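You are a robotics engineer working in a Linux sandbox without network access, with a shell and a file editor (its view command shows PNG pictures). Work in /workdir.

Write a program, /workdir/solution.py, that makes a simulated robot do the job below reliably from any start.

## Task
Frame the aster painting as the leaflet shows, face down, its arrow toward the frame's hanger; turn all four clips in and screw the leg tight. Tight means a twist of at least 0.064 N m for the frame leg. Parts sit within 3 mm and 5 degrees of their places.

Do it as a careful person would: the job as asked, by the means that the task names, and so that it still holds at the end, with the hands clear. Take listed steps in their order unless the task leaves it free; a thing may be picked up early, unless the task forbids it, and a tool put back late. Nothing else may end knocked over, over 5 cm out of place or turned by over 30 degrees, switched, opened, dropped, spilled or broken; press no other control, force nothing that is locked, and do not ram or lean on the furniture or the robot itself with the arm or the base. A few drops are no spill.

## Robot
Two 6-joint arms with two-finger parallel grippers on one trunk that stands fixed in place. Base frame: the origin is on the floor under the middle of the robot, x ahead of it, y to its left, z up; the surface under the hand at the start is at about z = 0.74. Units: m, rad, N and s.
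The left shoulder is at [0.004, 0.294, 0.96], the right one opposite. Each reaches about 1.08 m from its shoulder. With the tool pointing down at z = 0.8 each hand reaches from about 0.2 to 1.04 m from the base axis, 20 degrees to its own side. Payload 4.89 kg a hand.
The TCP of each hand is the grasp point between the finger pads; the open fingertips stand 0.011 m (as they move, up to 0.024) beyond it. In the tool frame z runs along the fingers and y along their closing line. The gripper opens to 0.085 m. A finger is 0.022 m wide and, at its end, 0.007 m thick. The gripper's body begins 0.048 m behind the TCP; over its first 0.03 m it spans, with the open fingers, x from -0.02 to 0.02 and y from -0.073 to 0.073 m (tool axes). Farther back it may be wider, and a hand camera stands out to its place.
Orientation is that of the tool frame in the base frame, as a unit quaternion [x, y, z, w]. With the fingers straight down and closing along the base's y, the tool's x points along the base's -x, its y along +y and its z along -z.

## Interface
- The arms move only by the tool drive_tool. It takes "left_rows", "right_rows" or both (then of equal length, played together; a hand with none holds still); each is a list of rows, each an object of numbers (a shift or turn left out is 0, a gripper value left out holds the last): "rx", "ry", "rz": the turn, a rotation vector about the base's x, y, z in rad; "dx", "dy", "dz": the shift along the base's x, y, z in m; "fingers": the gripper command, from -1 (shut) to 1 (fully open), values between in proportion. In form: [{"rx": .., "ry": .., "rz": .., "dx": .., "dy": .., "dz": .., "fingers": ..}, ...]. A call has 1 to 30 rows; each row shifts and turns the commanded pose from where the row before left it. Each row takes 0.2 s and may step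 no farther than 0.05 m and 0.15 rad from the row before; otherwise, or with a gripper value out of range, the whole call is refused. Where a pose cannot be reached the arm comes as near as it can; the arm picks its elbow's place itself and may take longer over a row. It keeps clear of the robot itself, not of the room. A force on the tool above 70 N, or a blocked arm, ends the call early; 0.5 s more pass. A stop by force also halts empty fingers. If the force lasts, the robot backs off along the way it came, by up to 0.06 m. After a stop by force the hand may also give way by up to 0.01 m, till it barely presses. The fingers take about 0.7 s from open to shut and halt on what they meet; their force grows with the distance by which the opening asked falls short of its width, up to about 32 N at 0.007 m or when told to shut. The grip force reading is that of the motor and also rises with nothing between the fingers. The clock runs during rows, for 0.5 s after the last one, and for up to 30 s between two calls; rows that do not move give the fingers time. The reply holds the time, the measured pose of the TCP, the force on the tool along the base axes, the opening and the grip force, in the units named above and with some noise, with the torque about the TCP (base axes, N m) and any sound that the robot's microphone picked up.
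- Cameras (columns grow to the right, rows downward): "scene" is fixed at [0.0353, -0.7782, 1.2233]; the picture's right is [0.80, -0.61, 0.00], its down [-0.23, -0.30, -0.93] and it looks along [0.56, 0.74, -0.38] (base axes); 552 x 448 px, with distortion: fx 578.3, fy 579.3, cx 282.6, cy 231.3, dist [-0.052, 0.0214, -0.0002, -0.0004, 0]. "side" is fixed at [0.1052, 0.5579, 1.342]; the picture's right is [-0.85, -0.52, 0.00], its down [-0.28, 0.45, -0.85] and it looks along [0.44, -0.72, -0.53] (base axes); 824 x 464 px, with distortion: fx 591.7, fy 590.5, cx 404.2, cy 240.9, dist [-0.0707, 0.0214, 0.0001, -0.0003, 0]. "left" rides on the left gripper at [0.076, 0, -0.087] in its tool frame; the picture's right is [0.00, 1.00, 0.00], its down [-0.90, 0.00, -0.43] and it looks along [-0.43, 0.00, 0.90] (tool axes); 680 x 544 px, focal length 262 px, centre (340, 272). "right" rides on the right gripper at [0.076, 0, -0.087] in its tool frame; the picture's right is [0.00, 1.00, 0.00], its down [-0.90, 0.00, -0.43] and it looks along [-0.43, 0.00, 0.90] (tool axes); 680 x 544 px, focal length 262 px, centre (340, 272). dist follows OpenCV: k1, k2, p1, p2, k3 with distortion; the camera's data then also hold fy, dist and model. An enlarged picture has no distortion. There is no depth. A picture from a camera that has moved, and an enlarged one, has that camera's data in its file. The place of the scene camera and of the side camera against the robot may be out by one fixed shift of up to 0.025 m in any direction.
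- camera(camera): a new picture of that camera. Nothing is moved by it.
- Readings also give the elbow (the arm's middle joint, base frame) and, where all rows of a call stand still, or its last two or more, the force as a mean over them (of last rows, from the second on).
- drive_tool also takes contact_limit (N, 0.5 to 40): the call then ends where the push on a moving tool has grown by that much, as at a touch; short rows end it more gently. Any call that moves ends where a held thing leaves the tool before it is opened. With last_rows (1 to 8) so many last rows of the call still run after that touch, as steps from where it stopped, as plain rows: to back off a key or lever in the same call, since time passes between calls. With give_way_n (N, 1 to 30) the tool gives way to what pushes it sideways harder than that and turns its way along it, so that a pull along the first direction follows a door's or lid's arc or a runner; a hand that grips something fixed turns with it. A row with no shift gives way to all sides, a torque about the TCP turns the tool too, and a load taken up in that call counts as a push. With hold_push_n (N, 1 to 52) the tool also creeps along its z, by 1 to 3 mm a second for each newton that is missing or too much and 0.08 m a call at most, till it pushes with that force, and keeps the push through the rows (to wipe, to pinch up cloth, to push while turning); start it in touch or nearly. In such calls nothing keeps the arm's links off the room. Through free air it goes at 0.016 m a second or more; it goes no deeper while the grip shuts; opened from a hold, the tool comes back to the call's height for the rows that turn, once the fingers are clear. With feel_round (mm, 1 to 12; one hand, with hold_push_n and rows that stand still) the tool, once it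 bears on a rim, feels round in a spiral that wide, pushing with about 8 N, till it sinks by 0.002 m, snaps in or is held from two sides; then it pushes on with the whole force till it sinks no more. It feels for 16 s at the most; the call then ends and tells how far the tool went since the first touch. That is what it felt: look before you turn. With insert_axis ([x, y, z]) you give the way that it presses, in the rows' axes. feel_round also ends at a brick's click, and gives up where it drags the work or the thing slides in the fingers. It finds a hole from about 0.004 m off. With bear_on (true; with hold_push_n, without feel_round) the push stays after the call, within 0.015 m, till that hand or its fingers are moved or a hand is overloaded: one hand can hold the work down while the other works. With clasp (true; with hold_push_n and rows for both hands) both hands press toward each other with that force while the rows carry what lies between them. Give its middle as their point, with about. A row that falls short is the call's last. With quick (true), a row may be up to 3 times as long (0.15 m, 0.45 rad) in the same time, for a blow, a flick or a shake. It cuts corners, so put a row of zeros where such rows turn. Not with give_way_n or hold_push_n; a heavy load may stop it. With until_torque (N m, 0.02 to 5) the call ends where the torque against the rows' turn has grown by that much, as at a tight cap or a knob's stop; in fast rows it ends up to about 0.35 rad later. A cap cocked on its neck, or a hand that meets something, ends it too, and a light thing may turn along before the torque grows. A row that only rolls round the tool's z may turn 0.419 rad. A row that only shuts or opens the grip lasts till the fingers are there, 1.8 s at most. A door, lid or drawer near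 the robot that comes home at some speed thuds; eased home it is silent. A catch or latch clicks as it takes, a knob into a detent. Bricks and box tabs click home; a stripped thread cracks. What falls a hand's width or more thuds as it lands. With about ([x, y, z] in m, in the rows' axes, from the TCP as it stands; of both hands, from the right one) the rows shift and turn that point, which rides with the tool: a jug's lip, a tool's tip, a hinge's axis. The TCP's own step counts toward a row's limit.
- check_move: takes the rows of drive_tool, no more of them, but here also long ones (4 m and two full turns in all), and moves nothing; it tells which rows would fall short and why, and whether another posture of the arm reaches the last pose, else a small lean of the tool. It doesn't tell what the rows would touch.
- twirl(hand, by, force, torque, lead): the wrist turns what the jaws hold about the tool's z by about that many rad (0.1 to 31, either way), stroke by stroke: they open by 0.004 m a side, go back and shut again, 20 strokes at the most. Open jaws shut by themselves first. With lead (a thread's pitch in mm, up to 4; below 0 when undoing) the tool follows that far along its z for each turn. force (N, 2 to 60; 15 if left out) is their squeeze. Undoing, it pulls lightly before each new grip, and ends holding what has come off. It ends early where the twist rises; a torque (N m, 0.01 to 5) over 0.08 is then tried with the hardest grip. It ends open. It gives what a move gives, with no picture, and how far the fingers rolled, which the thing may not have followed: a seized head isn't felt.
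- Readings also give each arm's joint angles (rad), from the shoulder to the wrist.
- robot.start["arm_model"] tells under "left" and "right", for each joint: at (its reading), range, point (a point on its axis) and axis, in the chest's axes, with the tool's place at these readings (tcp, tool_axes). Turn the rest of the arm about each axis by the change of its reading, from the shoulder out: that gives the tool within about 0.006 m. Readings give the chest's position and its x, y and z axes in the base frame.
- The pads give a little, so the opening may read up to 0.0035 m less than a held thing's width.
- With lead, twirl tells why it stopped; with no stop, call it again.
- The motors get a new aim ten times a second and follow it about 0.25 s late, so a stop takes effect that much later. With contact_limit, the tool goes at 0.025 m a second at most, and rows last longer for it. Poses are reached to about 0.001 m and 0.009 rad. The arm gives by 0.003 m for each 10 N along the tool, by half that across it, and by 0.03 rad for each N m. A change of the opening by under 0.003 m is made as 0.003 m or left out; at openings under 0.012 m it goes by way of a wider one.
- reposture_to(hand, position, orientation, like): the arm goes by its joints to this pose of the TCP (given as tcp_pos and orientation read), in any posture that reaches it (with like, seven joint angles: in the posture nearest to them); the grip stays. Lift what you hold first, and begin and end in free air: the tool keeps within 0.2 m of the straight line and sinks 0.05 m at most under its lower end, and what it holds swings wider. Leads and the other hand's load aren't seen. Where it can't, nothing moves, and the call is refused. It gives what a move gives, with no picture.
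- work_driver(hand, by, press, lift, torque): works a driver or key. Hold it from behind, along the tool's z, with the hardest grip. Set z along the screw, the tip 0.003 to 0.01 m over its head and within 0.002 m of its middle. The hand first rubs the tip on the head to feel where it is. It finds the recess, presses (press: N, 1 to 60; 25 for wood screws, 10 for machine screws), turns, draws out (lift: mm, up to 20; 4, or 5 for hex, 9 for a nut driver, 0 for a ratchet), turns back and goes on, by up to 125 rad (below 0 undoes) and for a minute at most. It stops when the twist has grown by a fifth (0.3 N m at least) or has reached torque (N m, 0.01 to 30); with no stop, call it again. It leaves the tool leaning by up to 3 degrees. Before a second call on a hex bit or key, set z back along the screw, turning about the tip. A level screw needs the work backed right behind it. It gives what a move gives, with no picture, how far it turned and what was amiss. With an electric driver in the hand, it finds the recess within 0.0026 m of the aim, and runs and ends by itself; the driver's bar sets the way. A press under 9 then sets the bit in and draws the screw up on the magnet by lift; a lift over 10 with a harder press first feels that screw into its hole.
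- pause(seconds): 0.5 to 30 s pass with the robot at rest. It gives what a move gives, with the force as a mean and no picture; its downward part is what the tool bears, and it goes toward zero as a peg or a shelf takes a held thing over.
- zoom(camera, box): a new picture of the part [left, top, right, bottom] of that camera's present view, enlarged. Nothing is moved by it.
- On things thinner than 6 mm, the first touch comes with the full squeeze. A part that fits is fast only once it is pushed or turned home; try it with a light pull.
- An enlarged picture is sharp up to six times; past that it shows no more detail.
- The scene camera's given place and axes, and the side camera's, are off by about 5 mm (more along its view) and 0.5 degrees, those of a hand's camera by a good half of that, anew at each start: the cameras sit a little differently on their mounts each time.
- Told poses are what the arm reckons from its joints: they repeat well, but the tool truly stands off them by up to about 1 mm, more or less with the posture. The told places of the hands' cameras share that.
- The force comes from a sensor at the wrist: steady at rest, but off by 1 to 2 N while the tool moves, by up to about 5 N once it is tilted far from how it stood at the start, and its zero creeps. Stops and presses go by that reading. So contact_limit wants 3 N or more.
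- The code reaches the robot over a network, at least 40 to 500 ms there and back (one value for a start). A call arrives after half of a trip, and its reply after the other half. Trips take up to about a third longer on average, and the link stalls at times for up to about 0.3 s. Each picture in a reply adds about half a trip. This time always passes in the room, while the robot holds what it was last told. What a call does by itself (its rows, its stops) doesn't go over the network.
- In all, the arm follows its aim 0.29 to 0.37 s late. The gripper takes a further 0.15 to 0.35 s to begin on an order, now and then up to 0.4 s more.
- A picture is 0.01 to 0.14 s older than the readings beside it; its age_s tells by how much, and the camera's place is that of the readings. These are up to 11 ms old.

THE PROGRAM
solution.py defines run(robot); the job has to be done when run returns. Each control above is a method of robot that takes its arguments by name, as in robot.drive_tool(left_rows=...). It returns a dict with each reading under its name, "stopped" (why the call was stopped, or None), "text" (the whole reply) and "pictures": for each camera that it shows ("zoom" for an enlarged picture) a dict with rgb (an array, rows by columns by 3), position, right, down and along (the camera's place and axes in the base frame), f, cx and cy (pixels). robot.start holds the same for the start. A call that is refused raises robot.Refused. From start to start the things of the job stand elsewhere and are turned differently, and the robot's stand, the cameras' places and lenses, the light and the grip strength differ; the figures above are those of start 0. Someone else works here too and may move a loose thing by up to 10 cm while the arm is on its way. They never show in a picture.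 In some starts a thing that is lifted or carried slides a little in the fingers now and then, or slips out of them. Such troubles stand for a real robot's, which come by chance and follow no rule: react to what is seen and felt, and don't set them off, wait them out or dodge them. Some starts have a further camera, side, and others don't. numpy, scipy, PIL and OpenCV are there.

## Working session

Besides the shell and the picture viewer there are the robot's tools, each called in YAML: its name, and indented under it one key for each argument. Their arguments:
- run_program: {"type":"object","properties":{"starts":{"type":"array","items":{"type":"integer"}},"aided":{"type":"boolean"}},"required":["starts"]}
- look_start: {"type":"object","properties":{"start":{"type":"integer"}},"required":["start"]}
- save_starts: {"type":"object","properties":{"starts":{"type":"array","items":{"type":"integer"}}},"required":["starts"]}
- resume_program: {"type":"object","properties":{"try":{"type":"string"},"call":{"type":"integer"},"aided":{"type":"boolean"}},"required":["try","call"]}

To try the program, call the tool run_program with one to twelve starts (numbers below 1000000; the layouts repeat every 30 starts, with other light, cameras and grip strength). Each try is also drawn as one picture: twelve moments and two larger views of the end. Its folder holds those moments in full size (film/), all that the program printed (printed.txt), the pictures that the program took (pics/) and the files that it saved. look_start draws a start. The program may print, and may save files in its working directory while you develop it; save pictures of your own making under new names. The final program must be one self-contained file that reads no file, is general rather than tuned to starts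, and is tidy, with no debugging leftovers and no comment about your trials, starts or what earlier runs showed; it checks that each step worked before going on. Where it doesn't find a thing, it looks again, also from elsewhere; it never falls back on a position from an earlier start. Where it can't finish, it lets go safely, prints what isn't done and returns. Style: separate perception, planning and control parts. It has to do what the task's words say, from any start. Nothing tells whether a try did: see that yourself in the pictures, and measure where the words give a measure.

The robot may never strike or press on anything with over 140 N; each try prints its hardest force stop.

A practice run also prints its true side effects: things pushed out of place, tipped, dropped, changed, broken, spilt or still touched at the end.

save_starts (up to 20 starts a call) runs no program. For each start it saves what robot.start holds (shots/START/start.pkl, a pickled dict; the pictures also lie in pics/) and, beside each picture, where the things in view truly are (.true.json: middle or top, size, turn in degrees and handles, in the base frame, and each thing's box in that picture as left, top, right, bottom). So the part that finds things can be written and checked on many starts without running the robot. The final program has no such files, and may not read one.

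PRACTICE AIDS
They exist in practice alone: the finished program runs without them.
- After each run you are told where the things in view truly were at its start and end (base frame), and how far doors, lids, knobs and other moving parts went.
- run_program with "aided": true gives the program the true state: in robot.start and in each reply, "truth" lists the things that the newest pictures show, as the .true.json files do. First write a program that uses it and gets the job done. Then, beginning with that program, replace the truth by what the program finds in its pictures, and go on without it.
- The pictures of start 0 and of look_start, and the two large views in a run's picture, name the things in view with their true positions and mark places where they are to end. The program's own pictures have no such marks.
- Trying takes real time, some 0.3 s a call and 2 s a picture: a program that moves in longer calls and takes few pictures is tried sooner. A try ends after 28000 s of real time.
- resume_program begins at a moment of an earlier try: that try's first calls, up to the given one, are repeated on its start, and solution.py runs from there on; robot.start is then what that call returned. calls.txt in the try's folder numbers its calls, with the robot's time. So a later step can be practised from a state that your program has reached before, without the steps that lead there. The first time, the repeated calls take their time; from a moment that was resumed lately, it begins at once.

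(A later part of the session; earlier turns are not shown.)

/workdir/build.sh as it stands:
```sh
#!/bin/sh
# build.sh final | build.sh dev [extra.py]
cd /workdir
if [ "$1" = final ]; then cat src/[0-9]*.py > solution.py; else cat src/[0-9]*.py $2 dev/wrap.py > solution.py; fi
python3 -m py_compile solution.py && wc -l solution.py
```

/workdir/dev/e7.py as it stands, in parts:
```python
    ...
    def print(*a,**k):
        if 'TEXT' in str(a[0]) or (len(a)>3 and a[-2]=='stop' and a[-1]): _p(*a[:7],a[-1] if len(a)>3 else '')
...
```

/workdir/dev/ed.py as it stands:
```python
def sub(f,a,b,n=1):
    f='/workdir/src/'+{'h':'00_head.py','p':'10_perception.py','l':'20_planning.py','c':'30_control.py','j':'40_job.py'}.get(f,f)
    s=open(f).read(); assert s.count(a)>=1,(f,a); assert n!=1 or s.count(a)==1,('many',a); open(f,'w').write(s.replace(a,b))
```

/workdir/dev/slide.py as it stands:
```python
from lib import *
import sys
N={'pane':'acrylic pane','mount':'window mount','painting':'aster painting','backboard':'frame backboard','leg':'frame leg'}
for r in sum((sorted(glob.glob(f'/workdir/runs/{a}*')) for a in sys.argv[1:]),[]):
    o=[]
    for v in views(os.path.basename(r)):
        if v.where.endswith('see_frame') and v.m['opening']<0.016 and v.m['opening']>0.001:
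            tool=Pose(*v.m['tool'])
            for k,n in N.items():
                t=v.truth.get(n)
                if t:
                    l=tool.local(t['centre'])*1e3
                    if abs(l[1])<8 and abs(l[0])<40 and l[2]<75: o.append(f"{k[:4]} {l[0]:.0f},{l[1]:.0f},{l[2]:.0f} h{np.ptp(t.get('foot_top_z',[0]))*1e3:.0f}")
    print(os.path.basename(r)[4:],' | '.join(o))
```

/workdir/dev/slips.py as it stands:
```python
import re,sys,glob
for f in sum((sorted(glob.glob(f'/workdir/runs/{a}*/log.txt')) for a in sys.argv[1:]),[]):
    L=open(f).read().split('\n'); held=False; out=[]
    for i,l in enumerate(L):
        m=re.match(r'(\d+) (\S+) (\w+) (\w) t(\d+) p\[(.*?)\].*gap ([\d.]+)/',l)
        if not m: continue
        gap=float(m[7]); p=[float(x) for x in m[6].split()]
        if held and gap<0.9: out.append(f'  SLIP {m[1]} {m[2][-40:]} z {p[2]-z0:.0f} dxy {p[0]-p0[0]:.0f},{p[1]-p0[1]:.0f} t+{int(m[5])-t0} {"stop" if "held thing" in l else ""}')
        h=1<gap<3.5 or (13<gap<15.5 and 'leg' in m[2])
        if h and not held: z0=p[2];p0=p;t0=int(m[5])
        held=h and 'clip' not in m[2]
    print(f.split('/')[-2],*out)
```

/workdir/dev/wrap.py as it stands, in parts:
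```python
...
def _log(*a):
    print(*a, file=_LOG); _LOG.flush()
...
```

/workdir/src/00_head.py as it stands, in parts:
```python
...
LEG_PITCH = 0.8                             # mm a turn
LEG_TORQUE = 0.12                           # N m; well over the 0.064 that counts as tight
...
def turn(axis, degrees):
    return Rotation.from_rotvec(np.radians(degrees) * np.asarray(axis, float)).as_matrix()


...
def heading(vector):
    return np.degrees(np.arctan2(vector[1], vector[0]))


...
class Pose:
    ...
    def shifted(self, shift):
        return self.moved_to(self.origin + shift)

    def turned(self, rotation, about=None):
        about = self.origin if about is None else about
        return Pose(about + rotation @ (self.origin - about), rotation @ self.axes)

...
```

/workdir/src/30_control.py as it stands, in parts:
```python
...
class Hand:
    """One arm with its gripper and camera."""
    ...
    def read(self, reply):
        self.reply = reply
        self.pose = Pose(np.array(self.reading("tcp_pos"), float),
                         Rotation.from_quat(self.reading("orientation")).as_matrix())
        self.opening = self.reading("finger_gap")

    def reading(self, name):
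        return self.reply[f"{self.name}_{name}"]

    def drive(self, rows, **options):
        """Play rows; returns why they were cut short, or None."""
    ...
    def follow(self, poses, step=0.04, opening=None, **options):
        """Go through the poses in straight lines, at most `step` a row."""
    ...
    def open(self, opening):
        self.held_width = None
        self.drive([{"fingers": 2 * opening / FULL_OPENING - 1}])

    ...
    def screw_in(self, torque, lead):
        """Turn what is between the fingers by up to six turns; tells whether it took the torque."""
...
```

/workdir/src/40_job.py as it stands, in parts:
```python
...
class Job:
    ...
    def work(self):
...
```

run_program:
  starts: [105,108,113,114,115,116,117,118]
  aided: true

```text
start 105: the program ran to its end; ended at 690 s after 242 calls; force stops 0; side effects: none; picture: runs/019_start105/film.png
truly, at the start (base frame, m): acrylic pane middle [0.295, -0.175, 0.799], turned -90.0 degrees; window mount middle [0.43, 0.305, 0.799], turned -90.0 degrees; aster painting middle [0.43, -0.175, 0.799], turned -90.0 degrees; frame backboard middle [0.291, 0.305, 0.799], turned -90.0 degrees; frame leg middle [0.26, -0.005, 0.788], turned -90.0 degrees; picture frame leaflet middle [0.688, 0.095, 0.873], turned -97.0 degrees; right turn clip middle [0.398, -0.018, 0.767], turned to 0.0 degrees (shut 0.0, open 90.0); far turn clip middle [0.458, 0.097, 0.767], turned to 0.0 degrees (shut 0.0, open 90.0); picture frame middle [0.4, 0.065, 0.757], turned -90.0 degrees; near turn clip middle [0.342, 0.017, 0.767], turned to 0.0 degrees (shut 0.0, open 90.0); picture frame drawing board middle [0.37, 0.065, 0.75], turned -90.0 degrees; left turn clip middle [0.402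, 0.148, 0.767], turned to 0.0 degrees (shut 0.0, open 90.0)
truly, at the end (base frame, m): acrylic pane middle [0.399, 0.063, 0.755], turned -91.0 degrees; window mount middle [0.4, 0.063, 0.757], turned -91.0 degrees; aster painting middle [0.4, 0.062, 0.759], turned -91.0 degrees; frame backboard middle [0.4, 0.063, 0.764], turned -90.0 degrees; frame leg middle [0.426, 0.063, 0.797], turned -91.0 degrees; left turn clip middle [0.393, 0.136, 0.767], turned to 89.8 degrees (shut 0.0, open 90.0); right turn clip middle [0.407, -0.01, 0.767], turned to 89.7 degrees (shut 0.0, open 90.0); near turn clip middle [0.352, 0.026, 0.767], turned to 90.2 degrees (shut 0.0, open 90.0); far turn clip middle [0.448, 0.104, 0.767], turned to 89.7 degrees (shut 0.0, open 90.0)
truly, parts that move: right turn clip turns from 0 (shut) to 90 (open) degrees: 0 at the start, 0 to 89.7 on the way, 89.7 at the end; far turn clip turns from 0 (shut) to 90 (open) degrees: 0 at the start, 0 to 89.7 on the way, 89.7 at the end; near turn clip turns from 0 (shut) to 90 (open) degrees: 0 at the start, 0 to 90.2 on the way, 90.2 at the end; left turn clip turns from 0 (shut) to 90 (open) degrees: 0 at the start, 0 to 89.8 on the way, 89.8 at the end
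The painting is framed, the clips are turned in and the leg is tight.

start 108: the program ran to its end; ended at 690 s after 246 calls; force stops 0; side effects: none; picture: runs/019_start108/film.png
truly, at the start (base frame, m): acrylic pane middle [0.295, -0.275, 0.799], turned -90.0 degrees; window mount middle [0.43, 0.205, 0.799], turned -90.0 degrees; aster painting middle [0.43, -0.275, 0.799], turned -90.0 degrees; frame backboard middle [0.291, 0.205, 0.799], turned -90.0 degrees; frame leg middle [0.26, -0.105, 0.788], turned -90.0 degrees; picture frame leaflet middle [0.681, -0.089, 0.873], turned -85.0 degrees; far turn clip middle [0.458, -0.003, 0.767], turned to 0.0 degrees (shut 0.0, open 90.0); left turn clip middle [0.402, 0.048, 0.767], turned to 0.0 degrees (shut 0.0, open 90.0); right turn clip middle [0.398, -0.118, 0.767], turned to 0.0 degrees (shut 0.0, open 90.0); picture frame middle [0.4, -0.035, 0.757], turned -90.0 degrees; near turn clip middle [0.342, -0.083, 0.767], turned to 0.0 degrees (shut 0.0, open 90.0); picture frame drawing board middle [0.37, -0.035, 0.75], turned -90.0 degrees
truly, at the end (base frame, m): acrylic pane middle [0.398, -0.039, 0.755], turned -90.0 degrees; window mount middle [0.398, -0.039, 0.757], turned -89.0 degrees; aster painting middle [0.398, -0.039, 0.759], turned -89.0 degrees; frame backboard middle [0.398, -0.039, 0.764], turned -89.0 degrees; frame leg middle [0.424, -0.038, 0.797], turned -88.0 degrees; right turn clip middle [0.407, -0.111, 0.767], turned to 91.5 degrees (shut 0.0, open 90.0); left turn clip middle [0.389, 0.034, 0.767], turned to 90.0 degrees (shut 0.0, open 90.0); near turn clip middle [0.351, -0.077, 0.767], turned to 90.2 degrees (shut 0.0, open 90.0);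 far turn clip middle [0.445, 0.004, 0.767], turned to 90.1 degrees (shut 0.0, open 90.0)
truly, parts that move: far turn clip turns from 0 (shut) to 90 (open) degrees: 0 at the start, 0 to 90.1 on the way, 90.1 at the end; left turn clip turns from 0 (shut) to 90 (open) degrees: 0 at the start, 0 to 90 on the way, 90 at the end; right turn clip turns from 0 (shut) to 90 (open) degrees: 0 at the start, 0 to 91.5 on the way, 91.5 at the end; near turn clip turns from 0 (shut) to 90 (open) degrees: 0 at the start, 0 to 90.3 on the way, 90.2 at the end
The painting is framed, the clips are turned in and the leg is tight.

start 113: the program ran to its end; ended at 611 s after 244 calls; force stops 0; side effects: none; picture: runs/019_start113/film.png
truly, at the start (base frame, m): acrylic pane middle [0.345, -0.225, 0.799], turned -90.0 degrees; window mount middle [0.48, 0.255, 0.799], turned -90.0 degrees; aster painting middle [0.48, -0.225, 0.799], turned -90.0 degrees; frame backboard middle [0.341, 0.255, 0.799], turned -90.0 degrees; frame leg middle [0.31, -0.055, 0.788], turned -90.0 degrees; picture frame leaflet middle [0.727, 0.073, 0.873], turned -94.0 degrees; right turn clip middle [0.448, -0.068, 0.767], turned to 0.0 degrees (shut 0.0, open 90.0); far turn clip middle [0.508, 0.047, 0.767], turned to 0.0 degrees (shut 0.0, open 90.0); picture frame middle [0.45, 0.015, 0.757], turned -90.0 degrees; near turn clip middle [0.392, -0.033, 0.767], turned to 0.0 degrees (shut 0.0, open 90.0); picture frame drawing board middle [0.42, 0.015, 0.75], turned -90.0 degrees; left turn clip middle [0.452, 0.098, 0.767], turned to 0.0 degrees (shut 0.0, open 90.0)
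truly, at the end (base frame, m): acrylic pane middle [0.449, 0.017, 0.755], turned -90.0 degrees; window mount middle [0.449, 0.018, 0.757], turned -90.0 degrees; aster painting middle [0.449, 0.017, 0.759], turned -90.0 degrees; frame backboard middle [0.449, 0.017, 0.764], turned -89.0 degrees; frame leg middle [0.475, 0.018, 0.797], turned -85.0 degrees; left turn clip middle [0.441, 0.09, 0.767], turned to 89.9 degrees (shut 0.0, open 90.0); right turn clip middle [0.457, -0.055, 0.767], turned to 89.6 degrees (shut 0.0, open 90.0); near turn clip middle [0.402, -0.021, 0.767], turned to 90.3 degrees (shut 0.0, open 90.0); far turn clip middle [0.497, 0.06, 0.767], turned to 90.0 degrees (shut 0.0, open 90.0)
truly, parts that move: right turn clip turns from 0 (shut) to 90 (open) degrees: 0 at the start, 0 to 89.6 on the way, 89.6 at the end; far turn clip turns from 0 (shut) to 90 (open) degrees: 0 at the start, 0 to 90.1 on the way, 90 at the end; near turn clip turns from 0 (shut) to 90 (open) degrees: 0 at the start, 0 to 90.3 on the way, 90.3 at the end; left turn clip turns from 0 (shut) to 90 (open) degrees: 0 at the start, 0 to 89.9 on the way, 89.9 at the end
The painting is framed, the clips are turned in and the leg is tight.

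start 114: the program ran to its end; ended at 623 s after 247 calls; force stops 0; side effects: none; picture: runs/019_start114/film.png
truly, at the start (base frame, m): acrylic pane middle [0.295, -0.225, 0.799], turned -90.0 degrees; window mount middle [0.43, 0.255, 0.799], turned -90.0 degrees; aster painting middle [0.43, -0.225, 0.799], turned -90.0 degrees; frame backboard middle [0.291, 0.255, 0.799], turned -90.0 degrees; frame leg middle [0.26, -0.055, 0.788], turned -90.0 degrees; picture frame leaflet middle [0.673, 0.065, 0.873], turned -95.0 degrees; left turn clip middle [0.402, 0.098, 0.767], turned to 0.0 degrees (shut 0.0, open 90.0); far turn clip middle [0.458, 0.047, 0.767], turned to 0.0 degrees (shut 0.0, open 90.0); picture frame middle [0.4, 0.015, 0.757], turned -90.0 degrees; picture frame drawing board middle [0.37, 0.015, 0.75], turned -90.0 degrees; right turn clip middle [0.398, -0.068, 0.767], turned to 0.0 degrees (shut 0.0, open 90.0); near turn clip middle [0.342, -0.033, 0.767], turned to 0.0 degrees (shut 0.0, open 90.0)
truly, at the end (base frame, m): window mount middle [0.403, 0.015, 0.757], turned -90.0 degrees; frame backboard middle [0.403, 0.015, 0.764], turned -90.0 degrees; frame leg middle [0.429, 0.015, 0.797], turned -80.0 degrees; left turn clip middle [0.395, 0.088, 0.767], turned to 90.0 degrees (shut 0.0, open 90.0); right turn clip middle [0.41, -0.057, 0.767], turned to 89.9 degrees (shut 0.0, open 90.0); near turn clip middle [0.355, -0.022, 0.767], turned to 90.2 degrees (shut 0.0, open 90.0); far turn clip middle [0.45, 0.057, 0.767], turned to 90.0 degrees (shut 0.0, open 90.0)
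truly, parts that move: left turn clip turns from 0 (shut) to 90 (open) degrees: 0 at the start, 0 to 90 on the way, 90 at the end; far turn clip turns from 0 (shut) to 90 (open) degrees: 0 at the start, 0 to 90.1 on the way, 90 at the end; right turn clip turns from 0 (shut) to 90 (open) degrees: 0 at the start, 0 to 89.9 on the way, 89.9 at the end; near turn clip turns from 0 (shut) to 90 (open) degrees: 0 at the start, 0 to 90.2 on the way, 90.2 at the end
The painting is framed, the clips are turned in and the leg is tight.

start 115: the program ran to its end; ended at 647 s after 245 calls; force stops 0; side effects: none; picture: runs/019_start115/film.png
truly, at the start (base frame, m): acrylic pane middle [0.295, -0.225, 0.799], turned -90.0 degrees; window mount middle [0.43, 0.255, 0.799], turned -90.0 degrees; aster painting middle [0.43, -0.225, 0.799], turned -90.0 degrees; frame backboard middle [0.291, 0.255, 0.799], turned -90.0 degrees; frame leg middle [0.26, -0.055, 0.788], turned -90.0 degrees; picture frame leaflet middle [0.64, 0.105, 0.873], turned -89.0 degrees; left turn clip middle [0.402, 0.098, 0.767], turned to 0.0 degrees (shut 0.0, open 90.0); far turn clip middle [0.458, 0.047, 0.767], turned to 0.0 degrees (shut 0.0, open 90.0); right turn clip middle [0.398, -0.068, 0.767], turned to 0.0 degrees (shut 0.0, open 90.0); picture frame middle [0.4, 0.015, 0.757], turned -90.0 degrees; picture frame drawing board middle [0.37, 0.015, 0.75], turned -90.0 degrees; near turn clip middle [0.342, -0.033, 0.767], turned to 0.0 degrees (shut 0.0, open 90.0)
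truly, at the end (base frame, m): acrylic pane middle [0.399, 0.019, 0.755], turned -90.0 degrees; window mount middle [0.398, 0.018, 0.757], turned -90.0 degrees; aster painting middle [0.398, 0.019, 0.759], turned -90.0 degrees; frame backboard middle [0.398, 0.018, 0.764], turned -89.0 degrees; frame leg middle [0.424, 0.019, 0.797], turned -88.0 degrees; left turn clip middle [0.39, 0.091, 0.767], turned to 89.6 degrees (shut 0.0, open 90.0); right turn clip middle [0.407, -0.054, 0.767], turned to 90.9 degrees (shut 0.0, open 90.0); far turn clip middle [0.446, 0.061, 0.767], turned to 89.9 degrees (shut 0.0, open 90.0); near turn clip middle [0.351, -0.02, 0.767], turned to 90.3 degrees (shut 0.0, open 90.0); picture frame leaflet middle [0.64, 0.105, 0.873], turned -89.0 degrees
truly, parts that move: left turn clip turns from 0 (shut) to 90 (open) degrees: 0 at the start, 0 to 89.6 on the way, 89.6 at the end; far turn clip turns from 0 (shut) to 90 (open) degrees: 0 at the start, 0 to 89.9 on the way, 89.9 at the end; right turn clip turns from 0 (shut) to 90 (open) degrees: 0 at the start, 0 to 91 on the way, 90.9 at the end; near turn clip turns from 0 (shut) to 90 (open) degrees: 0 at the start, 0 to 90.3 on the way, 90.3 at the end
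The painting is framed, the clips are turned in and the leg is tight.

start 116: the program ran to its end; ended at 682 s after 245 calls; force stops 0; side effects: none; picture: runs/019_start116/film.png
truly, at the start (base frame, m): acrylic pane middle [0.295, -0.175, 0.799], turned -90.0 degrees; window mount middle [0.43, 0.305, 0.799], turned -90.0 degrees; aster painting middle [0.43, -0.175, 0.799], turned -90.0 degrees; frame backboard middle [0.291, 0.305, 0.799], turned -90.0 degrees; frame leg middle [0.26, -0.005, 0.788], turned -90.0 degrees; picture frame leaflet middle [0.69, 0.112, 0.873], turned -100.0 degrees; right turn clip middle [0.398, -0.018, 0.767], turned to 0.0 degrees (shut 0.0, open 90.0); far turn clip middle [0.458, 0.097, 0.767], turned to 0.0 degrees (shut 0.0, open 90.0); left turn clip middle [0.402, 0.148, 0.767], turned to 0.0 degrees (shut 0.0, open 90.0); picture frame middle [0.4, 0.065, 0.757], turned -90.0 degrees; near turn clip middle [0.342, 0.017, 0.767], turned to 0.0 degrees (shut 0.0, open 90.0); picture frame drawing board middle [0.37, 0.065, 0.75], turned -90.0 degrees
truly, at the end (base frame, m): acrylic pane middle [0.401, 0.068, 0.755], turned -91.0 degrees; window mount middle [0.402, 0.067, 0.757], turned -91.0 degrees; aster painting middle [0.402, 0.068, 0.759], turned -91.0 degrees; frame backboard middle [0.401, 0.067, 0.764], turned -91.0 degrees; frame leg middle [0.427, 0.067, 0.797], turned -92.0 degrees; left turn clip middle [0.395, 0.14, 0.767], turned to 90.1 degrees (shut 0.0, open 90.0); right turn clip middle [0.408, -0.005, 0.767], turned to 89.9 degrees (shut 0.0, open 90.0); near turn clip middle [0.353, 0.031, 0.767], turned to 90.5 degrees (shut 0.0, open 90.0); far turn clip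 middle [0.45, 0.108, 0.767], turned to 89.7 degrees (shut 0.0, open 90.0)
truly, parts that move: right turn clip turns from 0 (shut) to 90 (open) degrees: 0 at the start, 0 to 89.9 on the way, 89.9 at the end; far turn clip turns from 0 (shut) to 90 (open) degrees: 0 at the start, 0 to 89.7 on the way, 89.7 at the end; left turn clip turns from 0 (shut) to 90 (open) degrees: 0 at the start, 0 to 90.1 on the way, 90.1 at the end; near turn clip turns from 0 (shut) to 90 (open) degrees: 0 at the start, 0 to 90.5 on the way, 90.5 at the end
The painting is framed, the clips are turned in and the leg is tight.

start 117: the program ran to its end; ended at 638 s after 243 calls; force stops 0; side effects: none; picture: runs/019_start117/film.png
truly, at the start (base frame, m): acrylic pane middle [0.295, -0.225, 0.799], turned -90.0 degrees; window mount middle [0.43, 0.255, 0.799], turned -90.0 degrees; aster painting middle [0.43, -0.225, 0.799], turned -90.0 degrees; frame backboard middle [0.291, 0.255, 0.799], turned -90.0 degrees; frame leg middle [0.26, -0.055, 0.788], turned -90.0 degrees; picture frame leaflet middle [0.673, -0.027, 0.873], turned -97.0 degrees; right turn clip middle [0.398, -0.068, 0.767], turned to 0.0 degrees (shut 0.0, open 90.0); far turn clip middle [0.458, 0.047, 0.767], turned to 0.0 degrees (shut 0.0, open 90.0); left turn clip middle [0.402, 0.098, 0.767], turned to 0.0 degrees (shut 0.0, open 90.0); near turn clip middle [0.342, -0.033, 0.767], turned to 0.0 degrees (shut 0.0, open 90.0); picture frame middle [0.4, 0.015, 0.757], turned -90.0 degrees
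truly, at the end (base frame, m): acrylic pane middle [0.399, 0.012, 0.755], turned -90.0 degrees; window mount middle [0.399, 0.012, 0.757], turned -90.0 degrees; aster painting middle [0.399, 0.013, 0.759], turned -90.0 degrees; frame backboard middle [0.399, 0.012, 0.764], turned -89.0 degrees; frame leg middle [0.425, 0.013, 0.797], turned -89.0 degrees; right turn clip middle [0.408, -0.06, 0.767], turned to 90.0 degrees (shut 0.0, open 90.0); left turn clip middle [0.391, 0.085, 0.767], turned to 89.8 degrees (shut 0.0, open 90.0); near turn clip middle [0.352, -0.026, 0.767], turned to 89.6 degrees (shut 0.0, open 90.0); far turn clip middle [0.446, 0.055, 0.767], turned to 89.7 degrees (shut 0.0, open 90.0)
truly, parts that move: right turn clip turns from 0 (shut) to 90 (open) degrees: 0 at the start, 0 to 90 on the way, 90 at the end; far turn clip turns from 0 (shut) to 90 (open) degrees: 0 at the start, 0 to 89.7 on the way, 89.7 at the end; left turn clip turns from 0 (shut) to 90 (open) degrees: 0 at the start, 0 to 89.8 on the way, 89.8 at the end; near turn clip turns from 0 (shut) to 90 (open) degrees: 0 at the start, 0 to 89.6 on the way, 89.6 at the end
The painting is framed, the clips are turned in and the leg is tight.

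start 118: the program ran to its end; ended at 642 s after 244 calls; force stops 0; side effects: none; picture: runs/019_start118/film.png
truly, at the start (base frame, m): acrylic pane middle [0.345, -0.325, 0.799], turned -90.0 degrees; window mount middle [0.48, 0.155, 0.799], turned -90.0 degrees; aster painting middle [0.48, -0.325, 0.799], turned -90.0 degrees; frame backboard middle [0.341, 0.155, 0.799], turned -90.0 degrees; frame leg middle [0.31, -0.155, 0.788], turned -90.0 degrees; left turn clip middle [0.452, -0.002, 0.767], turned to 0.0 degrees (shut 0.0, open 90.0); far turn clip middle [0.508, -0.053, 0.767], turned to 0.0 degrees (shut 0.0, open 90.0); picture frame leaflet middle [0.692, -0.125, 0.873], turned -90.0 degrees; picture frame middle [0.45, -0.085, 0.757], turned -90.0 degrees; picture frame drawing board middle [0.42, -0.085, 0.75], turned -90.0 degrees; near turn clip middle [0.392, -0.133, 0.767], turned to 0.0 degrees (shut 0.0, open 90.0); right turn clip middle [0.448, -0.168, 0.767], turned to 0.0 degrees (shut 0.0, open 90.0)
truly, at the end (base frame, m): acrylic pane middle [0.453, -0.083, 0.755], turned -89.0 degrees; window mount middle [0.452, -0.084, 0.757], turned -89.0 degrees; aster painting middle [0.452, -0.084, 0.759], turned -89.0 degrees; frame backboard middle [0.453, -0.084, 0.764], turned -89.0 degrees; frame leg middle [0.479, -0.084, 0.797], turned -105.0 degrees; left turn clip middle [0.443, -0.011, 0.767], turned to 89.6 degrees (shut 0.0, open 90.0); right turn clip middle [0.462, -0.156, 0.767], turned to 90.8 degrees (shut 0.0, open 90.0); far turn clip middle [0.499, -0.041, 0.767], turned to 90.2 degrees (shut 0.0, open 90.0); near turn clip middle [0.405, -0.123, 0.767], turned to 89.3 degrees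 (shut 0.0, open 90.0)
truly, parts that move: left turn clip turns from 0 (shut) to 90 (open) degrees: 0 at the start, 0 to 89.6 on the way, 89.6 at the end; far turn clip turns from 0 (shut) to 90 (open) degrees: 0 at the start, 0 to 90.2 on the way, 90.2 at the end; near turn clip turns from 0 (shut) to 90 (open) degrees: 0 at the start, 0 to 89.3 on the way, 89.3 at the end; right turn clip turns from 0 (shut) to 90 (open) degrees: 0 at the start, 0 to 90.8 on the way, 90.8 at the end
The painting is framed, the clips are turned in and the leg is tight.
```

```bash
cd /workdir; for s in 114 118 113 115; do echo == $s; grep -E "twirl|height" runs/019_start$s/log.txt | tail -4 | cut -c1-520; done; python3 dev/slips.py 019; cd dev; python3 slide.py 019
```

```text
== 114
    = height 0.7624
238 fit_leg>tighten twirl r t571 p[429.1  15.  823.9] F[1.0, 0.1, -0.1] M[-0.02, 0.15, 0.03] gap 22.4/0 q7 0.6 || fingers rolled: 12.566 | strokes: 6
239 fit_leg>tighten twirl r t608 p[428.9  15.8 823.5] F[0.4, -0.3, 0.0] M[0.03, 0.07, 0.01] gap 22.4/0 q7 -0.3 || fingers rolled: 6.405 | strokes: 5 | stopped: the twist at the wrist rose to the torque asked for
    = height 0.8309
== 118
    = height 0.7627
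235 fit_leg>tighten twirl r t581 p[478.7 -82.3 824.3] F[-0.3, -0.9, -0.5] M[0.1, 0.01, 0.0] gap 22.3/0 q7 0.4 || fingers rolled: 12.566 | strokes: 6
236 fit_leg>tighten twirl r t625 p[479.8 -82.9 825.7] F[0.0, -0.9, -0.9] M[0.1, 0.02, -0.02] gap 22.3/0 q7 -0.5 || fingers rolled: 6.266 | strokes: 6 | stopped: the twist at the wrist rose to the torque asked for
    = height 0.8316
== 113
    = height 0.7626
235 fit_leg>tighten twirl r t558 p[475.1  17.9 824.4] F[0.5, -0.3, -0.4] M[0.03, 0.06, 0.0] gap 22.4/0 q7 0.6 || fingers rolled: 12.566 | strokes: 6
236 fit_leg>tighten twirl r t595 p[475.   17.9 824.8] F[0.7, 0.1, -0.5] M[-0.02, 0.11, 0.01] gap 22.8/0 q7 -0.3 || fingers rolled: 6.161 | strokes: 5 | stopped: the twist at the wrist rose to the torque asked for
    = height 0.8308
== 115
    = height 0.7627
236 fit_leg>tighten twirl r t594 p[424.3  18.6 825.1] F[-0.1, -0.1, -0.2] M[0.01, -0.01, 0.0] gap 22.3/0 q7 0.6 || fingers rolled: 12.566 | strokes: 6
237 fit_leg>tighten twirl r t631 p[424.9  18.7 826.1] F[0.4, -0.1, -0.3] M[0.02, 0.07, -0.01] gap 22.3/0 q7 -0.1 || fingers rolled: 6.44 | strokes: 5 | stopped: the twist at the wrist rose to the torque asked for
    = height 0.8311
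019_start105
019_start108
019_start113
019_start114
019_start115
019_start116
019_start117
019_start118
start105 pane 1,-0,43 h102 | moun -1,-0,43 h102 | pain 1,-0,44 h103 | back 26,-3,43 h104 | leg -1,-0,26 h68
start108 pane 2,0,43 h102 | moun 2,-1,43 h102 | pain 1,0,43 h102 | back 25,-3,43 h104 | leg -0,0,24 h67
start113 pane 0,-0,43 h102 | moun -2,-0,43 h102 | pain -1,0,43 h102 | back 25,-3,42 h102 | leg 0,-0,24 h67
start114 pane -2,-0,41 h102 | moun -3,-0,42 h103 | pain 1,-0,44 h103 | back 24,-3,43 h103 | leg 0,-0,25 h67
start115 pane 0,-0,43 h104 | moun 2,-0,46 h103 | pain -2,0,43 h103 | back 25,-3,42 h103 | leg -0,-0,26 h67
start116 pane 1,-0,43 h102 | moun 1,-1,42 h102 | pain -1,-0,43 h102 | back 26,-3,43 h103 | leg -1,-0,25 h68
start117 pane 0,-1,43 h102 | moun -1,-0,43 h102 | pain -2,-0,43 h103 | back 26,-3,43 h103 | leg -1,0,25 h67
start118 pane -1,-1,49 h103 | moun 2,-1,50 h103 | pain -1,0,43 h104 | back 25,-4,43 h102 | leg 0,0,26 h67
```

```bash
cd /workdir; tail -12 runs/019_start114/calls.txt | cut -c1-200; tail -14 runs/019_start114/log.txt | cut -c1-220; cat > dev/x_twist.py <<'E'


def dev_run(robot):
    hand = Hand(robot, 'right')
    def state(tag):
        r = robot.pause(seconds=1.0); hand.read(r)
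        t = [t for t in robot.camera(camera='right')['truth'] if t['name'] in ('frame leg', 'frame backboard', 'picture frame')]
        print(tag, 'yaw %.1f' % heading(hand.pose.x), 'Mz', hand.reading('moment')[2], hand.reading('contact_force'), [(a['name'][-5:], a.get('yaw')) for a in t])
    state('open')
    hand.open(0.0)
    state('shut')
    for k in range(12):
        hand.drive([{'rz': -np.radians(2.5)}, {}])
        state(k)
    hand.open(0.03)
    state('open')
E
./build.sh dev dev/x_twist.py
```

```text
236 518.0 s drive_tool
237 519.4 s drive_tool
238 570.7 s twirl
239 607.6 s twirl
240 609.0 s drive_tool
241 610.3 s drive_tool
242 613.2 s drive_tool
243 615.6 s drive_tool
244 616.9 s drive_tool
245 618.1 s drive_tool
246 619.8 s drive_tool
247 623.3 s drive_tool
235 fit_leg><genexpr>>enter_stud drive r t516 p[428.   14.4 829.4] F[0.3, -0.5, 0.0] M[0.06, 0.05, 0.02] gap 14.8/39 q7 0.6
236 fit_leg><genexpr>>enter_stud drive r t518 p[428.3  15.  824.5] F[0.9, 1.0, 0.6] M[0.01, 0.15, 0.04] gap 14.8/39 q7 0.6 || stopped in row 9 (right hand): the force on the tool changed by as much as was asked; the comm
237 fit_leg><genexpr>>enter_stud drive r t519 p[428.3  14.9 824.5] F[1.0, 1.0, 0.5] M[0.01, 0.17, 0.03] gap 14.8/39 q7 0.6 || stopped in row 4 (right hand): the force on the tool changed by as much as was asked; the comm
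238 fit_leg>tighten twirl r t571 p[429.1  15.  823.9] F[1.0, 0.1, -0.1] M[-0.02, 0.15, 0.03] gap 22.4/0 q7 0.6 || fingers rolled: 12.566 | strokes: 6
239 fit_leg>tighten twirl r t608 p[428.9  15.8 823.5] F[0.4, -0.3, 0.0] M[0.03, 0.07, 0.01] gap 22.4/0 q7 -0.3 || fingers rolled: 6.405 | strokes: 5 | stopped: the twist at the wrist rose to the torque asked for
240 fit_leg>tighten drive r t609 p[428.9  15.8 823.5] F[0.5, -0.2, 0.0] M[0.02, 0.08, 0.01] gap 37.7/0 q7 -0.3
241 fit_leg>tighten drive r t610 p[429.1  15.7 865.9] F[0.1, -0.3, -1.0] M[0.04, 0.02, -0.01] gap 37.7/0 q7 -0.3
242 fit_leg>tighten drive r t613 p[429.   15.8 862.6] F[0.6, -0.6, -0.3] M[0.07, 0.09, 0.03] gap 0.0/31 q7 0.6
243 fit_leg>tighten drive r t616 p[429.2  15.9 854.5] F[0.5, -1.0, 0.8] M[0.09, 0.12, 0.01] gap 0.0/31 q7 0.6 || stopped in row 9 (right hand): the force on the tool changed by as much as was asked; the commanded pose no
244 fit_leg>tighten drive r t617 p[429.2  16.  854.6] F[0.5, -0.7, 0.5] M[0.08, 0.1, 0.01] gap 0.0/31 q7 0.6 || stopped in row 4 (right hand): the force on the tool changed by as much as was asked; the commanded pose now
    = height 0.8309
245 fit_leg>tighten drive r t618 p[429.2  15.9 864.4] F[0.5, -0.4, -0.5] M[0.04, 0.07, 0.0] gap 0.0/31 q7 0.6
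246 withdraw>park drive l t620 p[ 370.3  363.7 1048.4] F[0.1, -0.3, 0.5] M[0.06, -0.02, 0.01] gap 84.8/0 q7 -0.3
247 withdraw>park drive r t623 p[ 370.6 -335.4 1047.9] F[0.7, -1.0, -0.3] M[0.14, 0.13, 0.0] gap 0.0/32 q7 -0.2
1393 solution.py
```

resume_program:
  try: "019_start114"
  call: 239
  aided: true

```text
start 114: the program ran to its end; ended at 650 s after 44 calls; force stops 0; side effects: none; picture: runs/020_start114/film.png
truly, at the start (base frame, m): acrylic pane middle [0.295, -0.225, 0.799], turned -90.0 degrees; window mount middle [0.43, 0.255, 0.799], turned -90.0 degrees; aster painting middle [0.43, -0.225, 0.799], turned -90.0 degrees; frame backboard middle [0.291, 0.255, 0.799], turned -90.0 degrees; frame leg middle [0.26, -0.055, 0.788], turned -90.0 degrees; picture frame leaflet middle [0.673, 0.065, 0.873], turned -95.0 degrees; left turn clip middle [0.402, 0.098, 0.767], turned to 0.0 degrees (shut 0.0, open 90.0); far turn clip middle [0.458, 0.047, 0.767], turned to 0.0 degrees (shut 0.0, open 90.0); picture frame middle [0.4, 0.015, 0.757], turned -90.0 degrees; picture frame drawing board middle [0.37, 0.015, 0.75], turned -90.0 degrees; right turn clip middle [0.398, -0.068, 0.767], turned to 0.0 degrees (shut 0.0, open 90.0); near turn clip middle [0.342, -0.033, 0.767], turned to 0.0 degrees (shut 0.0, open 90.0)
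truly, at the end (base frame, m): window mount middle [0.403, 0.016, 0.757], turned -91.0 degrees; aster painting middle [0.403, 0.016, 0.759], turned -91.0 degrees; frame backboard middle [0.403, 0.016, 0.764], turned -91.0 degrees; frame leg middle [0.429, 0.015, 0.797], turned -91.0 degrees; far turn clip middle [0.451, 0.057, 0.767], turned to 90.0 degrees (shut 0.0, open 90.0); picture frame middle [0.403, 0.015, 0.757], turned -91.0 degrees; right turn clip middle [0.41, -0.057, 0.767], turned to 89.9 degrees (shut 0.0, open 90.0); left turn clip middle [0.395, 0.088, 0.767], turned to 90.0 degrees (shut 0.0, open 90.0); picture frame drawing board middle [0.37, 0.015, 0.75], turned -90.0 degrees; near turn clip middle [0.355, -0.022, 0.767], turned to 90.2 degrees (shut 0.0, open 90.0); picture frame leaflet middle [0.673, 0.065, 0.873], turned -95.0 degrees
truly, parts that move: left turn clip turns from 0 (shut) to 90 (open) degrees: 0 at the start, 0 to 90 on the way, 90 at the end; far turn clip turns from 0 (shut) to 90 (open) degrees: 0 at the start, 0 to 90.1 on the way, 90 at the end; right turn clip turns from 0 (shut) to 90 (open) degrees: 0 at the start, 0 to 89.9 on the way, 89.9 at the end; near turn clip turns from 0 (shut) to 90 (open) degrees: 0 at the start, 0 to 90.2 on the way, 90.2 at the end
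open yaw -128.8 Mz 0.01 [0.4, -0.2, -0.2] [('board', -90.0), ('e leg', -80.0), ('frame', -90.0)]
shut yaw -128.9 Mz -0.03 [0.0, 0.1, 0.1] [('board', -90.0), ('e leg', -80.0), ('frame', -90.0)]
0 yaw -130.7 Mz 0.11 [0.3, -0.7, -0.4] [('board', -91.0), ('e leg', -82.0), ('frame', -90.0)]
1 yaw -133.5 Mz 0.11 [0.9, -0.5, -0.3] [('board', -91.0), ('e leg', -84.0), ('frame', -90.0)]
2 yaw -135.9 Mz 0.12 [1.0, 0.1, -0.2] [('board', -91.0), ('e leg', -87.0), ('frame', -90.0)]
3 yaw -138.2 Mz 0.12 [0.8, -0.3, 0.0] [('board', -91.0), ('e leg', -89.0), ('frame', -90.0)]
4 yaw -140.7 Mz 0.2 [0.7, -0.1, -0.4] [('board', -91.0), ('e leg', -91.0), ('frame', -90.0)]
5 yaw -143.6 Mz 0.14 [1.0, -0.4, 0.6] [('board', -91.0), ('e leg', -91.0), ('frame', -91.0)]
6 yaw -145.9 Mz 0.14 [1.6, 0.2, 0.5] [('board', -91.0), ('e leg', -91.0), ('frame', -91.0)]
7 yaw -148.2 Mz 0.13 [1.9, 0.4, -0.5] [('board', -91.0), ('e leg', -92.0), ('frame', -91.0)]
8 yaw -150.9 Mz 0.12 [0.2, -0.9, -0.2] [('board', -91.0), ('e leg', -92.0), ('frame', -91.0)]
9 yaw -153.2 Mz 0.14 [1.0, -1.2, 0.4] [('board', -91.0), ('e leg', -92.0), ('frame', -91.0)]
10 yaw -155.9 Mz 0.18 [1.1, -0.2, 0.2] [('board', -91.0), ('e leg', -92.0), ('frame', -91.0)]
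11 yaw -158.4 Mz 0.16 [-0.1, -0.6, 0.9] [('board', -91.0), ('e leg', -92.0), ('frame', -91.0)]
open yaw -158.4 Mz 0.01 [0.2, -0.3, 0.2] [('board', -91.0), ('e leg', -91.0), ('frame', -91.0)]
```

```bash
cd /workdir; cat > dev/x_twist.py <<'E'


def dev_run(robot):
    hand = Hand(robot, 'right')
    out = []
    def state(tag):
        r = robot.pause(seconds=2.0); hand.read(r)
        t = {t['name']: t for t in robot.camera(camera='right')['truth']}
        out.append('%s:%.2f' % (t['frame leg']['yaw'], hand.reading('moment')[2]))
    state('open')
    hand.open(0.0)
    state('shut')
    for k in range(8):
        hand.drive([{'rz': np.radians(7.5)}] * 2 + [{}])
        state(k)
    out.append('|')
    for k in range(22):
        hand.drive([{'rz': -np.radians(6.5)}, {}])
        state(k)
    hand.open(0.03)
    state('open')
    print(' '.join(out))
E
./build.sh dev dev/x_twist.py
```

```text
1399 solution.py
```

resume_program:
  try: "019_start114"
  call: 239
  aided: true

```text
start 114: the program ran to its end; ended at 735 s after 98 calls; force stops 0; side effects: none; picture: runs/021_start114/film.png
truly, at the start (base frame, m): acrylic pane middle [0.295, -0.225, 0.799], turned -90.0 degrees; window mount middle [0.43, 0.255, 0.799], turned -90.0 degrees; aster painting middle [0.43, -0.225, 0.799], turned -90.0 degrees; frame backboard middle [0.291, 0.255, 0.799], turned -90.0 degrees; frame leg middle [0.26, -0.055, 0.788], turned -90.0 degrees; picture frame leaflet middle [0.673, 0.065, 0.873], turned -95.0 degrees; left turn clip middle [0.402, 0.098, 0.767], turned to 0.0 degrees (shut 0.0, open 90.0); far turn clip middle [0.458, 0.047, 0.767], turned to 0.0 degrees (shut 0.0, open 90.0); picture frame middle [0.4, 0.015, 0.757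], turned -90.0 degrees; picture frame drawing board middle [0.37, 0.015, 0.75], turned -90.0 degrees; right turn clip middle [0.398, -0.068, 0.767], turned to 0.0 degrees (shut 0.0, open 90.0); near turn clip middle [0.342, -0.033, 0.767], turned to 0.0 degrees (shut 0.0, open 90.0)
truly, at the end (base frame, m): aster painting middle [0.403, 0.016, 0.759], turned -90.0 degrees; frame backboard middle [0.403, 0.016, 0.764], turned -91.0 degrees; frame leg middle [0.429, 0.015, 0.797], turned -91.0 degrees; far turn clip middle [0.451, 0.057, 0.767], turned to 90.0 degrees (shut 0.0, open 90.0); picture frame middle [0.403, 0.016, 0.757], turned -90.0 degrees; right turn clip middle [0.41, -0.057, 0.767], turned to 89.9 degrees (shut 0.0, open 90.0); left turn clip middle [0.395, 0.088, 0.767], turned to 90.0 degrees (shut 0.0, open 90.0); picture frame drawing board middle [0.37, 0.015, 0.75], turned -90.0 degrees; near turn clip middle [0.355, -0.022, 0.767], turned to 90.2 degrees (shut 0.0, open 90.0); picture frame leaflet middle [0.673, 0.065, 0.873], turned -95.0 degrees
truly, parts that move: left turn clip turns from 0 (shut) to 90 (open) degrees: 0 at the start, 0 to 90 on the way, 90 at the end; far turn clip turns from 0 (shut) to 90 (open) degrees: 0 at the start, 0 to 90 on the way, 90 at the end; right turn clip turns from 0 (shut) to 90 (open) degrees: 0 at the start, 0 to 89.9 on the way, 89.9 at the end; near turn clip turns from 0 (shut) to 90 (open) degrees: 0 at the start, 0 to 90.2 on the way, 90.2 at the end
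-80.0:0.01 -80.0:-0.03 -65.0:0.01 -50.0:0.01 -35.0:0.02 -20.0:0.02 -5.0:0.01 10.0:0.02 25.0:0.01 40.0:0.02 | 34.0:0.02 27.0:0.02 21.0:0.02 14.0:0.03 8.0:0.01 2.0:0.02 -5.0:0.02 -12.0:0.01 -18.0:0.02 -25.0:0.01 -31.0:0.01 -38.0:0.02 -44.0:0.03 -51.0:0.02 -57.0:0.01 -64.0:0.04 -70.0:0.04 -77.0:0.08 -83.0:0.11 -90.0:0.11 -91.0:0.14 -91.0:0.12 -91.0:0.02
```

```bash
cd /workdir/dev; python3 - <<'E'
from ed import sub
sub('h','''LEG_TORQUE = 0.12                           # N m; well over the 0.064 that counts as tight
''','''TIGHT_TWIST = 0.064                         # N m
''')
sub('c','''                return True
        return False
''','''                return True
        return False

    def twist(self, degrees):
        """Grip hard and turn on slowly about the tool's z; returns the twist then borne (N m)."""
        def moment():
            self.read(self.robot.pause(seconds=0.5))
            return np.dot(self.reading("moment"), self.pose.z)

        idle = moment()
        self.open(0.0)
        self.follow([self.pose.turned(turn(self.pose.z, angle)) for angle in np.linspace(0, degrees, 8)])
        return abs(moment() - idle)
''')
sub('j','''        """Screw the leg in till the twist rises, and feel whether it has come down on the boss."""''','''        """Screw the leg in, measure its twist, and feel whether it has come down on the boss."""''')
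sub('j','''            tight = hand.screw_in(LEG_TORQUE, LEG_PITCH)
''','''            twist = hand.twist(14) if hand.screw_in(1.8 * TIGHT_TWIST, LEG_PITCH) else 0.0
''')
sub('j','''            if tight and top < home + 0.0012:
                return
''','''            if twist > 1.2 * TIGHT_TWIST and top < home + 0.0012:
                print(f"The leg bears a twist of {twist:.2f} N m.")
                return
''')
E
cat > x_moved.py <<'E'


def dev_run(robot):
    """Belief is spoilt at several moments, as if someone had moved the frame."""
    import random
    rnd = random.Random(int(robot.start['left_tcp_pos'][0] * 1e4))
    job = Job(robot)
    def spoil(tag):
        a = rnd.uniform(0, 6.28); d = rnd.uniform(0.02, 0.1)
        job.frame = job.frame.shifted([0.5 * d * np.cos(a), d * np.sin(a), 0]).turned(turn(Z, rnd.uniform(-15, 15)))
        _log('SPOIL', tag, d)
    for name in ('lay_down', 'turn_clips', 'take_leg', 'settle'):
        def wrapf(f, name=name):
            def g(*a, **k):
                if rnd.random() < 0.6: spoil(name)
                return f(*a, **k)
            return g
        setattr(job, name, wrapf(getattr(job, name)))
    job.work()
E
cd ..; ./build.sh dev dev/x_moved.py
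```

```text
1408 solution.py
```

run_program:
  starts: [119,120]
  aided: true

```text
start 119: the program ran to its end; ended at 788 s after 278 calls; force stops 0; side effects: none; picture: runs/022_start119/film.png
truly, at the start (base frame, m): acrylic pane middle [0.295, -0.175, 0.799], turned -90.0 degrees; window mount middle [0.43, 0.305, 0.799], turned -90.0 degrees; aster painting middle [0.43, -0.175, 0.799], turned -90.0 degrees; frame backboard middle [0.291, 0.305, 0.799], turned -90.0 degrees; frame leg middle [0.26, -0.005, 0.788], turned -90.0 degrees; right turn clip middle [0.398, -0.018, 0.767], turned to 0.0 degrees (shut 0.0, open 90.0); picture frame leaflet middle [0.656, 0.12, 0.873], turned -84.0 degrees; near turn clip middle [0.342, 0.017, 0.767], turned to 0.0 degrees (shut 0.0, open 90.0); far turn clip middle [0.458, 0.097, 0.767], turned to 0.0 degrees (shut 0.0, open 90.0); picture frame middle [0.4, 0.065, 0.757], turned -90.0 degrees; picture frame drawing board middle [0.37, 0.065, 0.75], turned -90.0 degrees; left turn clip middle [0.402, 0.148, 0.767], turned to 0.0 degrees (shut 0.0, open 90.0)
truly, at the end (base frame, m): acrylic pane middle [0.401, 0.068, 0.755], turned -90.0 degrees; window mount middle [0.401, 0.068, 0.757], turned -91.0 degrees; aster painting middle [0.401, 0.068, 0.759], turned -91.0 degrees; frame backboard middle [0.401, 0.068, 0.764], turned -91.0 degrees; frame leg middle [0.427, 0.068, 0.797], turned -102.0 degrees; left turn clip middle [0.393, 0.141, 0.767], turned to 90.0 degrees (shut 0.0, open 90.0); right turn clip middle [0.408, -0.005, 0.767], turned to 89.8 degrees (shut 0.0, open 90.0); far turn clip middle [0.449, 0.11, 0.767], turned to 90.4 degrees (shut 0.0, open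 90.0); near turn clip middle [0.353, 0.03, 0.767], turned to 89.9 degrees (shut 0.0, open 90.0)
truly, parts that move: right turn clip turns from 0 (shut) to 90 (open) degrees: 0 at the start, 0 to 89.8 on the way, 89.8 at the end; near turn clip turns from 0 (shut) to 90 (open) degrees: 0 at the start, 0 to 89.9 on the way, 89.9 at the end; far turn clip turns from 0 (shut) to 90 (open) degrees: 0 at the start, 0 to 90.5 on the way, 90.4 at the end; left turn clip turns from 0 (shut) to 90 (open) degrees: 0 at the start, 0 to 90 on the way, 90 at the end
The leg bears a twist of 0.08 N m.
The painting is framed, the clips are turned in and the leg is tight.

start 120: the program ran to its end; ended at 720 s after 279 calls; force stops 0; side effects: none; picture: runs/022_start120/film.png
truly, at the start (base frame, m): acrylic pane middle [0.395, -0.325, 0.799], turned -90.0 degrees; window mount middle [0.53, 0.155, 0.799], turned -90.0 degrees; aster painting middle [0.53, -0.325, 0.799], turned -90.0 degrees; frame backboard middle [0.391, 0.155, 0.799], turned -90.0 degrees; frame leg middle [0.36, -0.155, 0.788], turned -90.0 degrees; left turn clip middle [0.502, -0.002, 0.767], turned to 0.0 degrees (shut 0.0, open 90.0); far turn clip middle [0.558, -0.053, 0.767], turned to 0.0 degrees (shut 0.0, open 90.0); picture frame middle [0.5, -0.085, 0.757], turned -90.0 degrees; picture frame leaflet middle [0.768, -0.058, 0.873], turned -99.0 degrees; picture frame drawing board middle [0.47, -0.085, 0.75], turned -90.0 degrees; near turn clip middle [0.442, -0.133, 0.767], turned to 0.0 degrees (shut 0.0, open 90.0); right turn clip middle [0.498, -0.168, 0.767], turned to 0.0 degrees (shut 0.0, open 90.0)
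truly, at the end (base frame, m): acrylic pane middle [0.496, -0.083, 0.755], turned -89.0 degrees; window mount middle [0.498, -0.083, 0.757], turned -89.0 degrees; aster painting middle [0.498, -0.084, 0.759], turned -89.0 degrees; frame backboard middle [0.497, -0.083, 0.764], turned -90.0 degrees; frame leg middle [0.523, -0.083, 0.797], turned -92.0 degrees; right turn clip middle [0.506, -0.156, 0.767], turned to 91.3 degrees (shut 0.0, open 90.0); left turn clip middle [0.488, -0.011, 0.767], turned to 90.4 degrees (shut 0.0, open 90.0); near turn clip middle [0.45, -0.122, 0.767], turned to 89.7 degrees (shut 0.0, open 90.0); far turn clip middle [0.544, -0.041, 0.767], turned to 89.8 degrees (shut 0.0, open 90.0)
truly, parts that move: left turn clip turns from 0 (shut) to 90 (open) degrees: 0 at the start, 0 to 90.4 on the way, 90.4 at the end; far turn clip turns from 0 (shut) to 90 (open) degrees: 0 at the start, 0 to 89.8 on the way, 89.8 at the end; near turn clip turns from 0 (shut) to 90 (open) degrees: 0 at the start, 0 to 89.7 on the way, 89.7 at the end; right turn clip turns from 0 (shut) to 90 (open) degrees: 0 at the start, 0 to 91.3 on the way, 91.3 at the end
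The leg bears a twist of 0.18 N m.
The painting is framed, the clips are turned in and the leg is tight.
```

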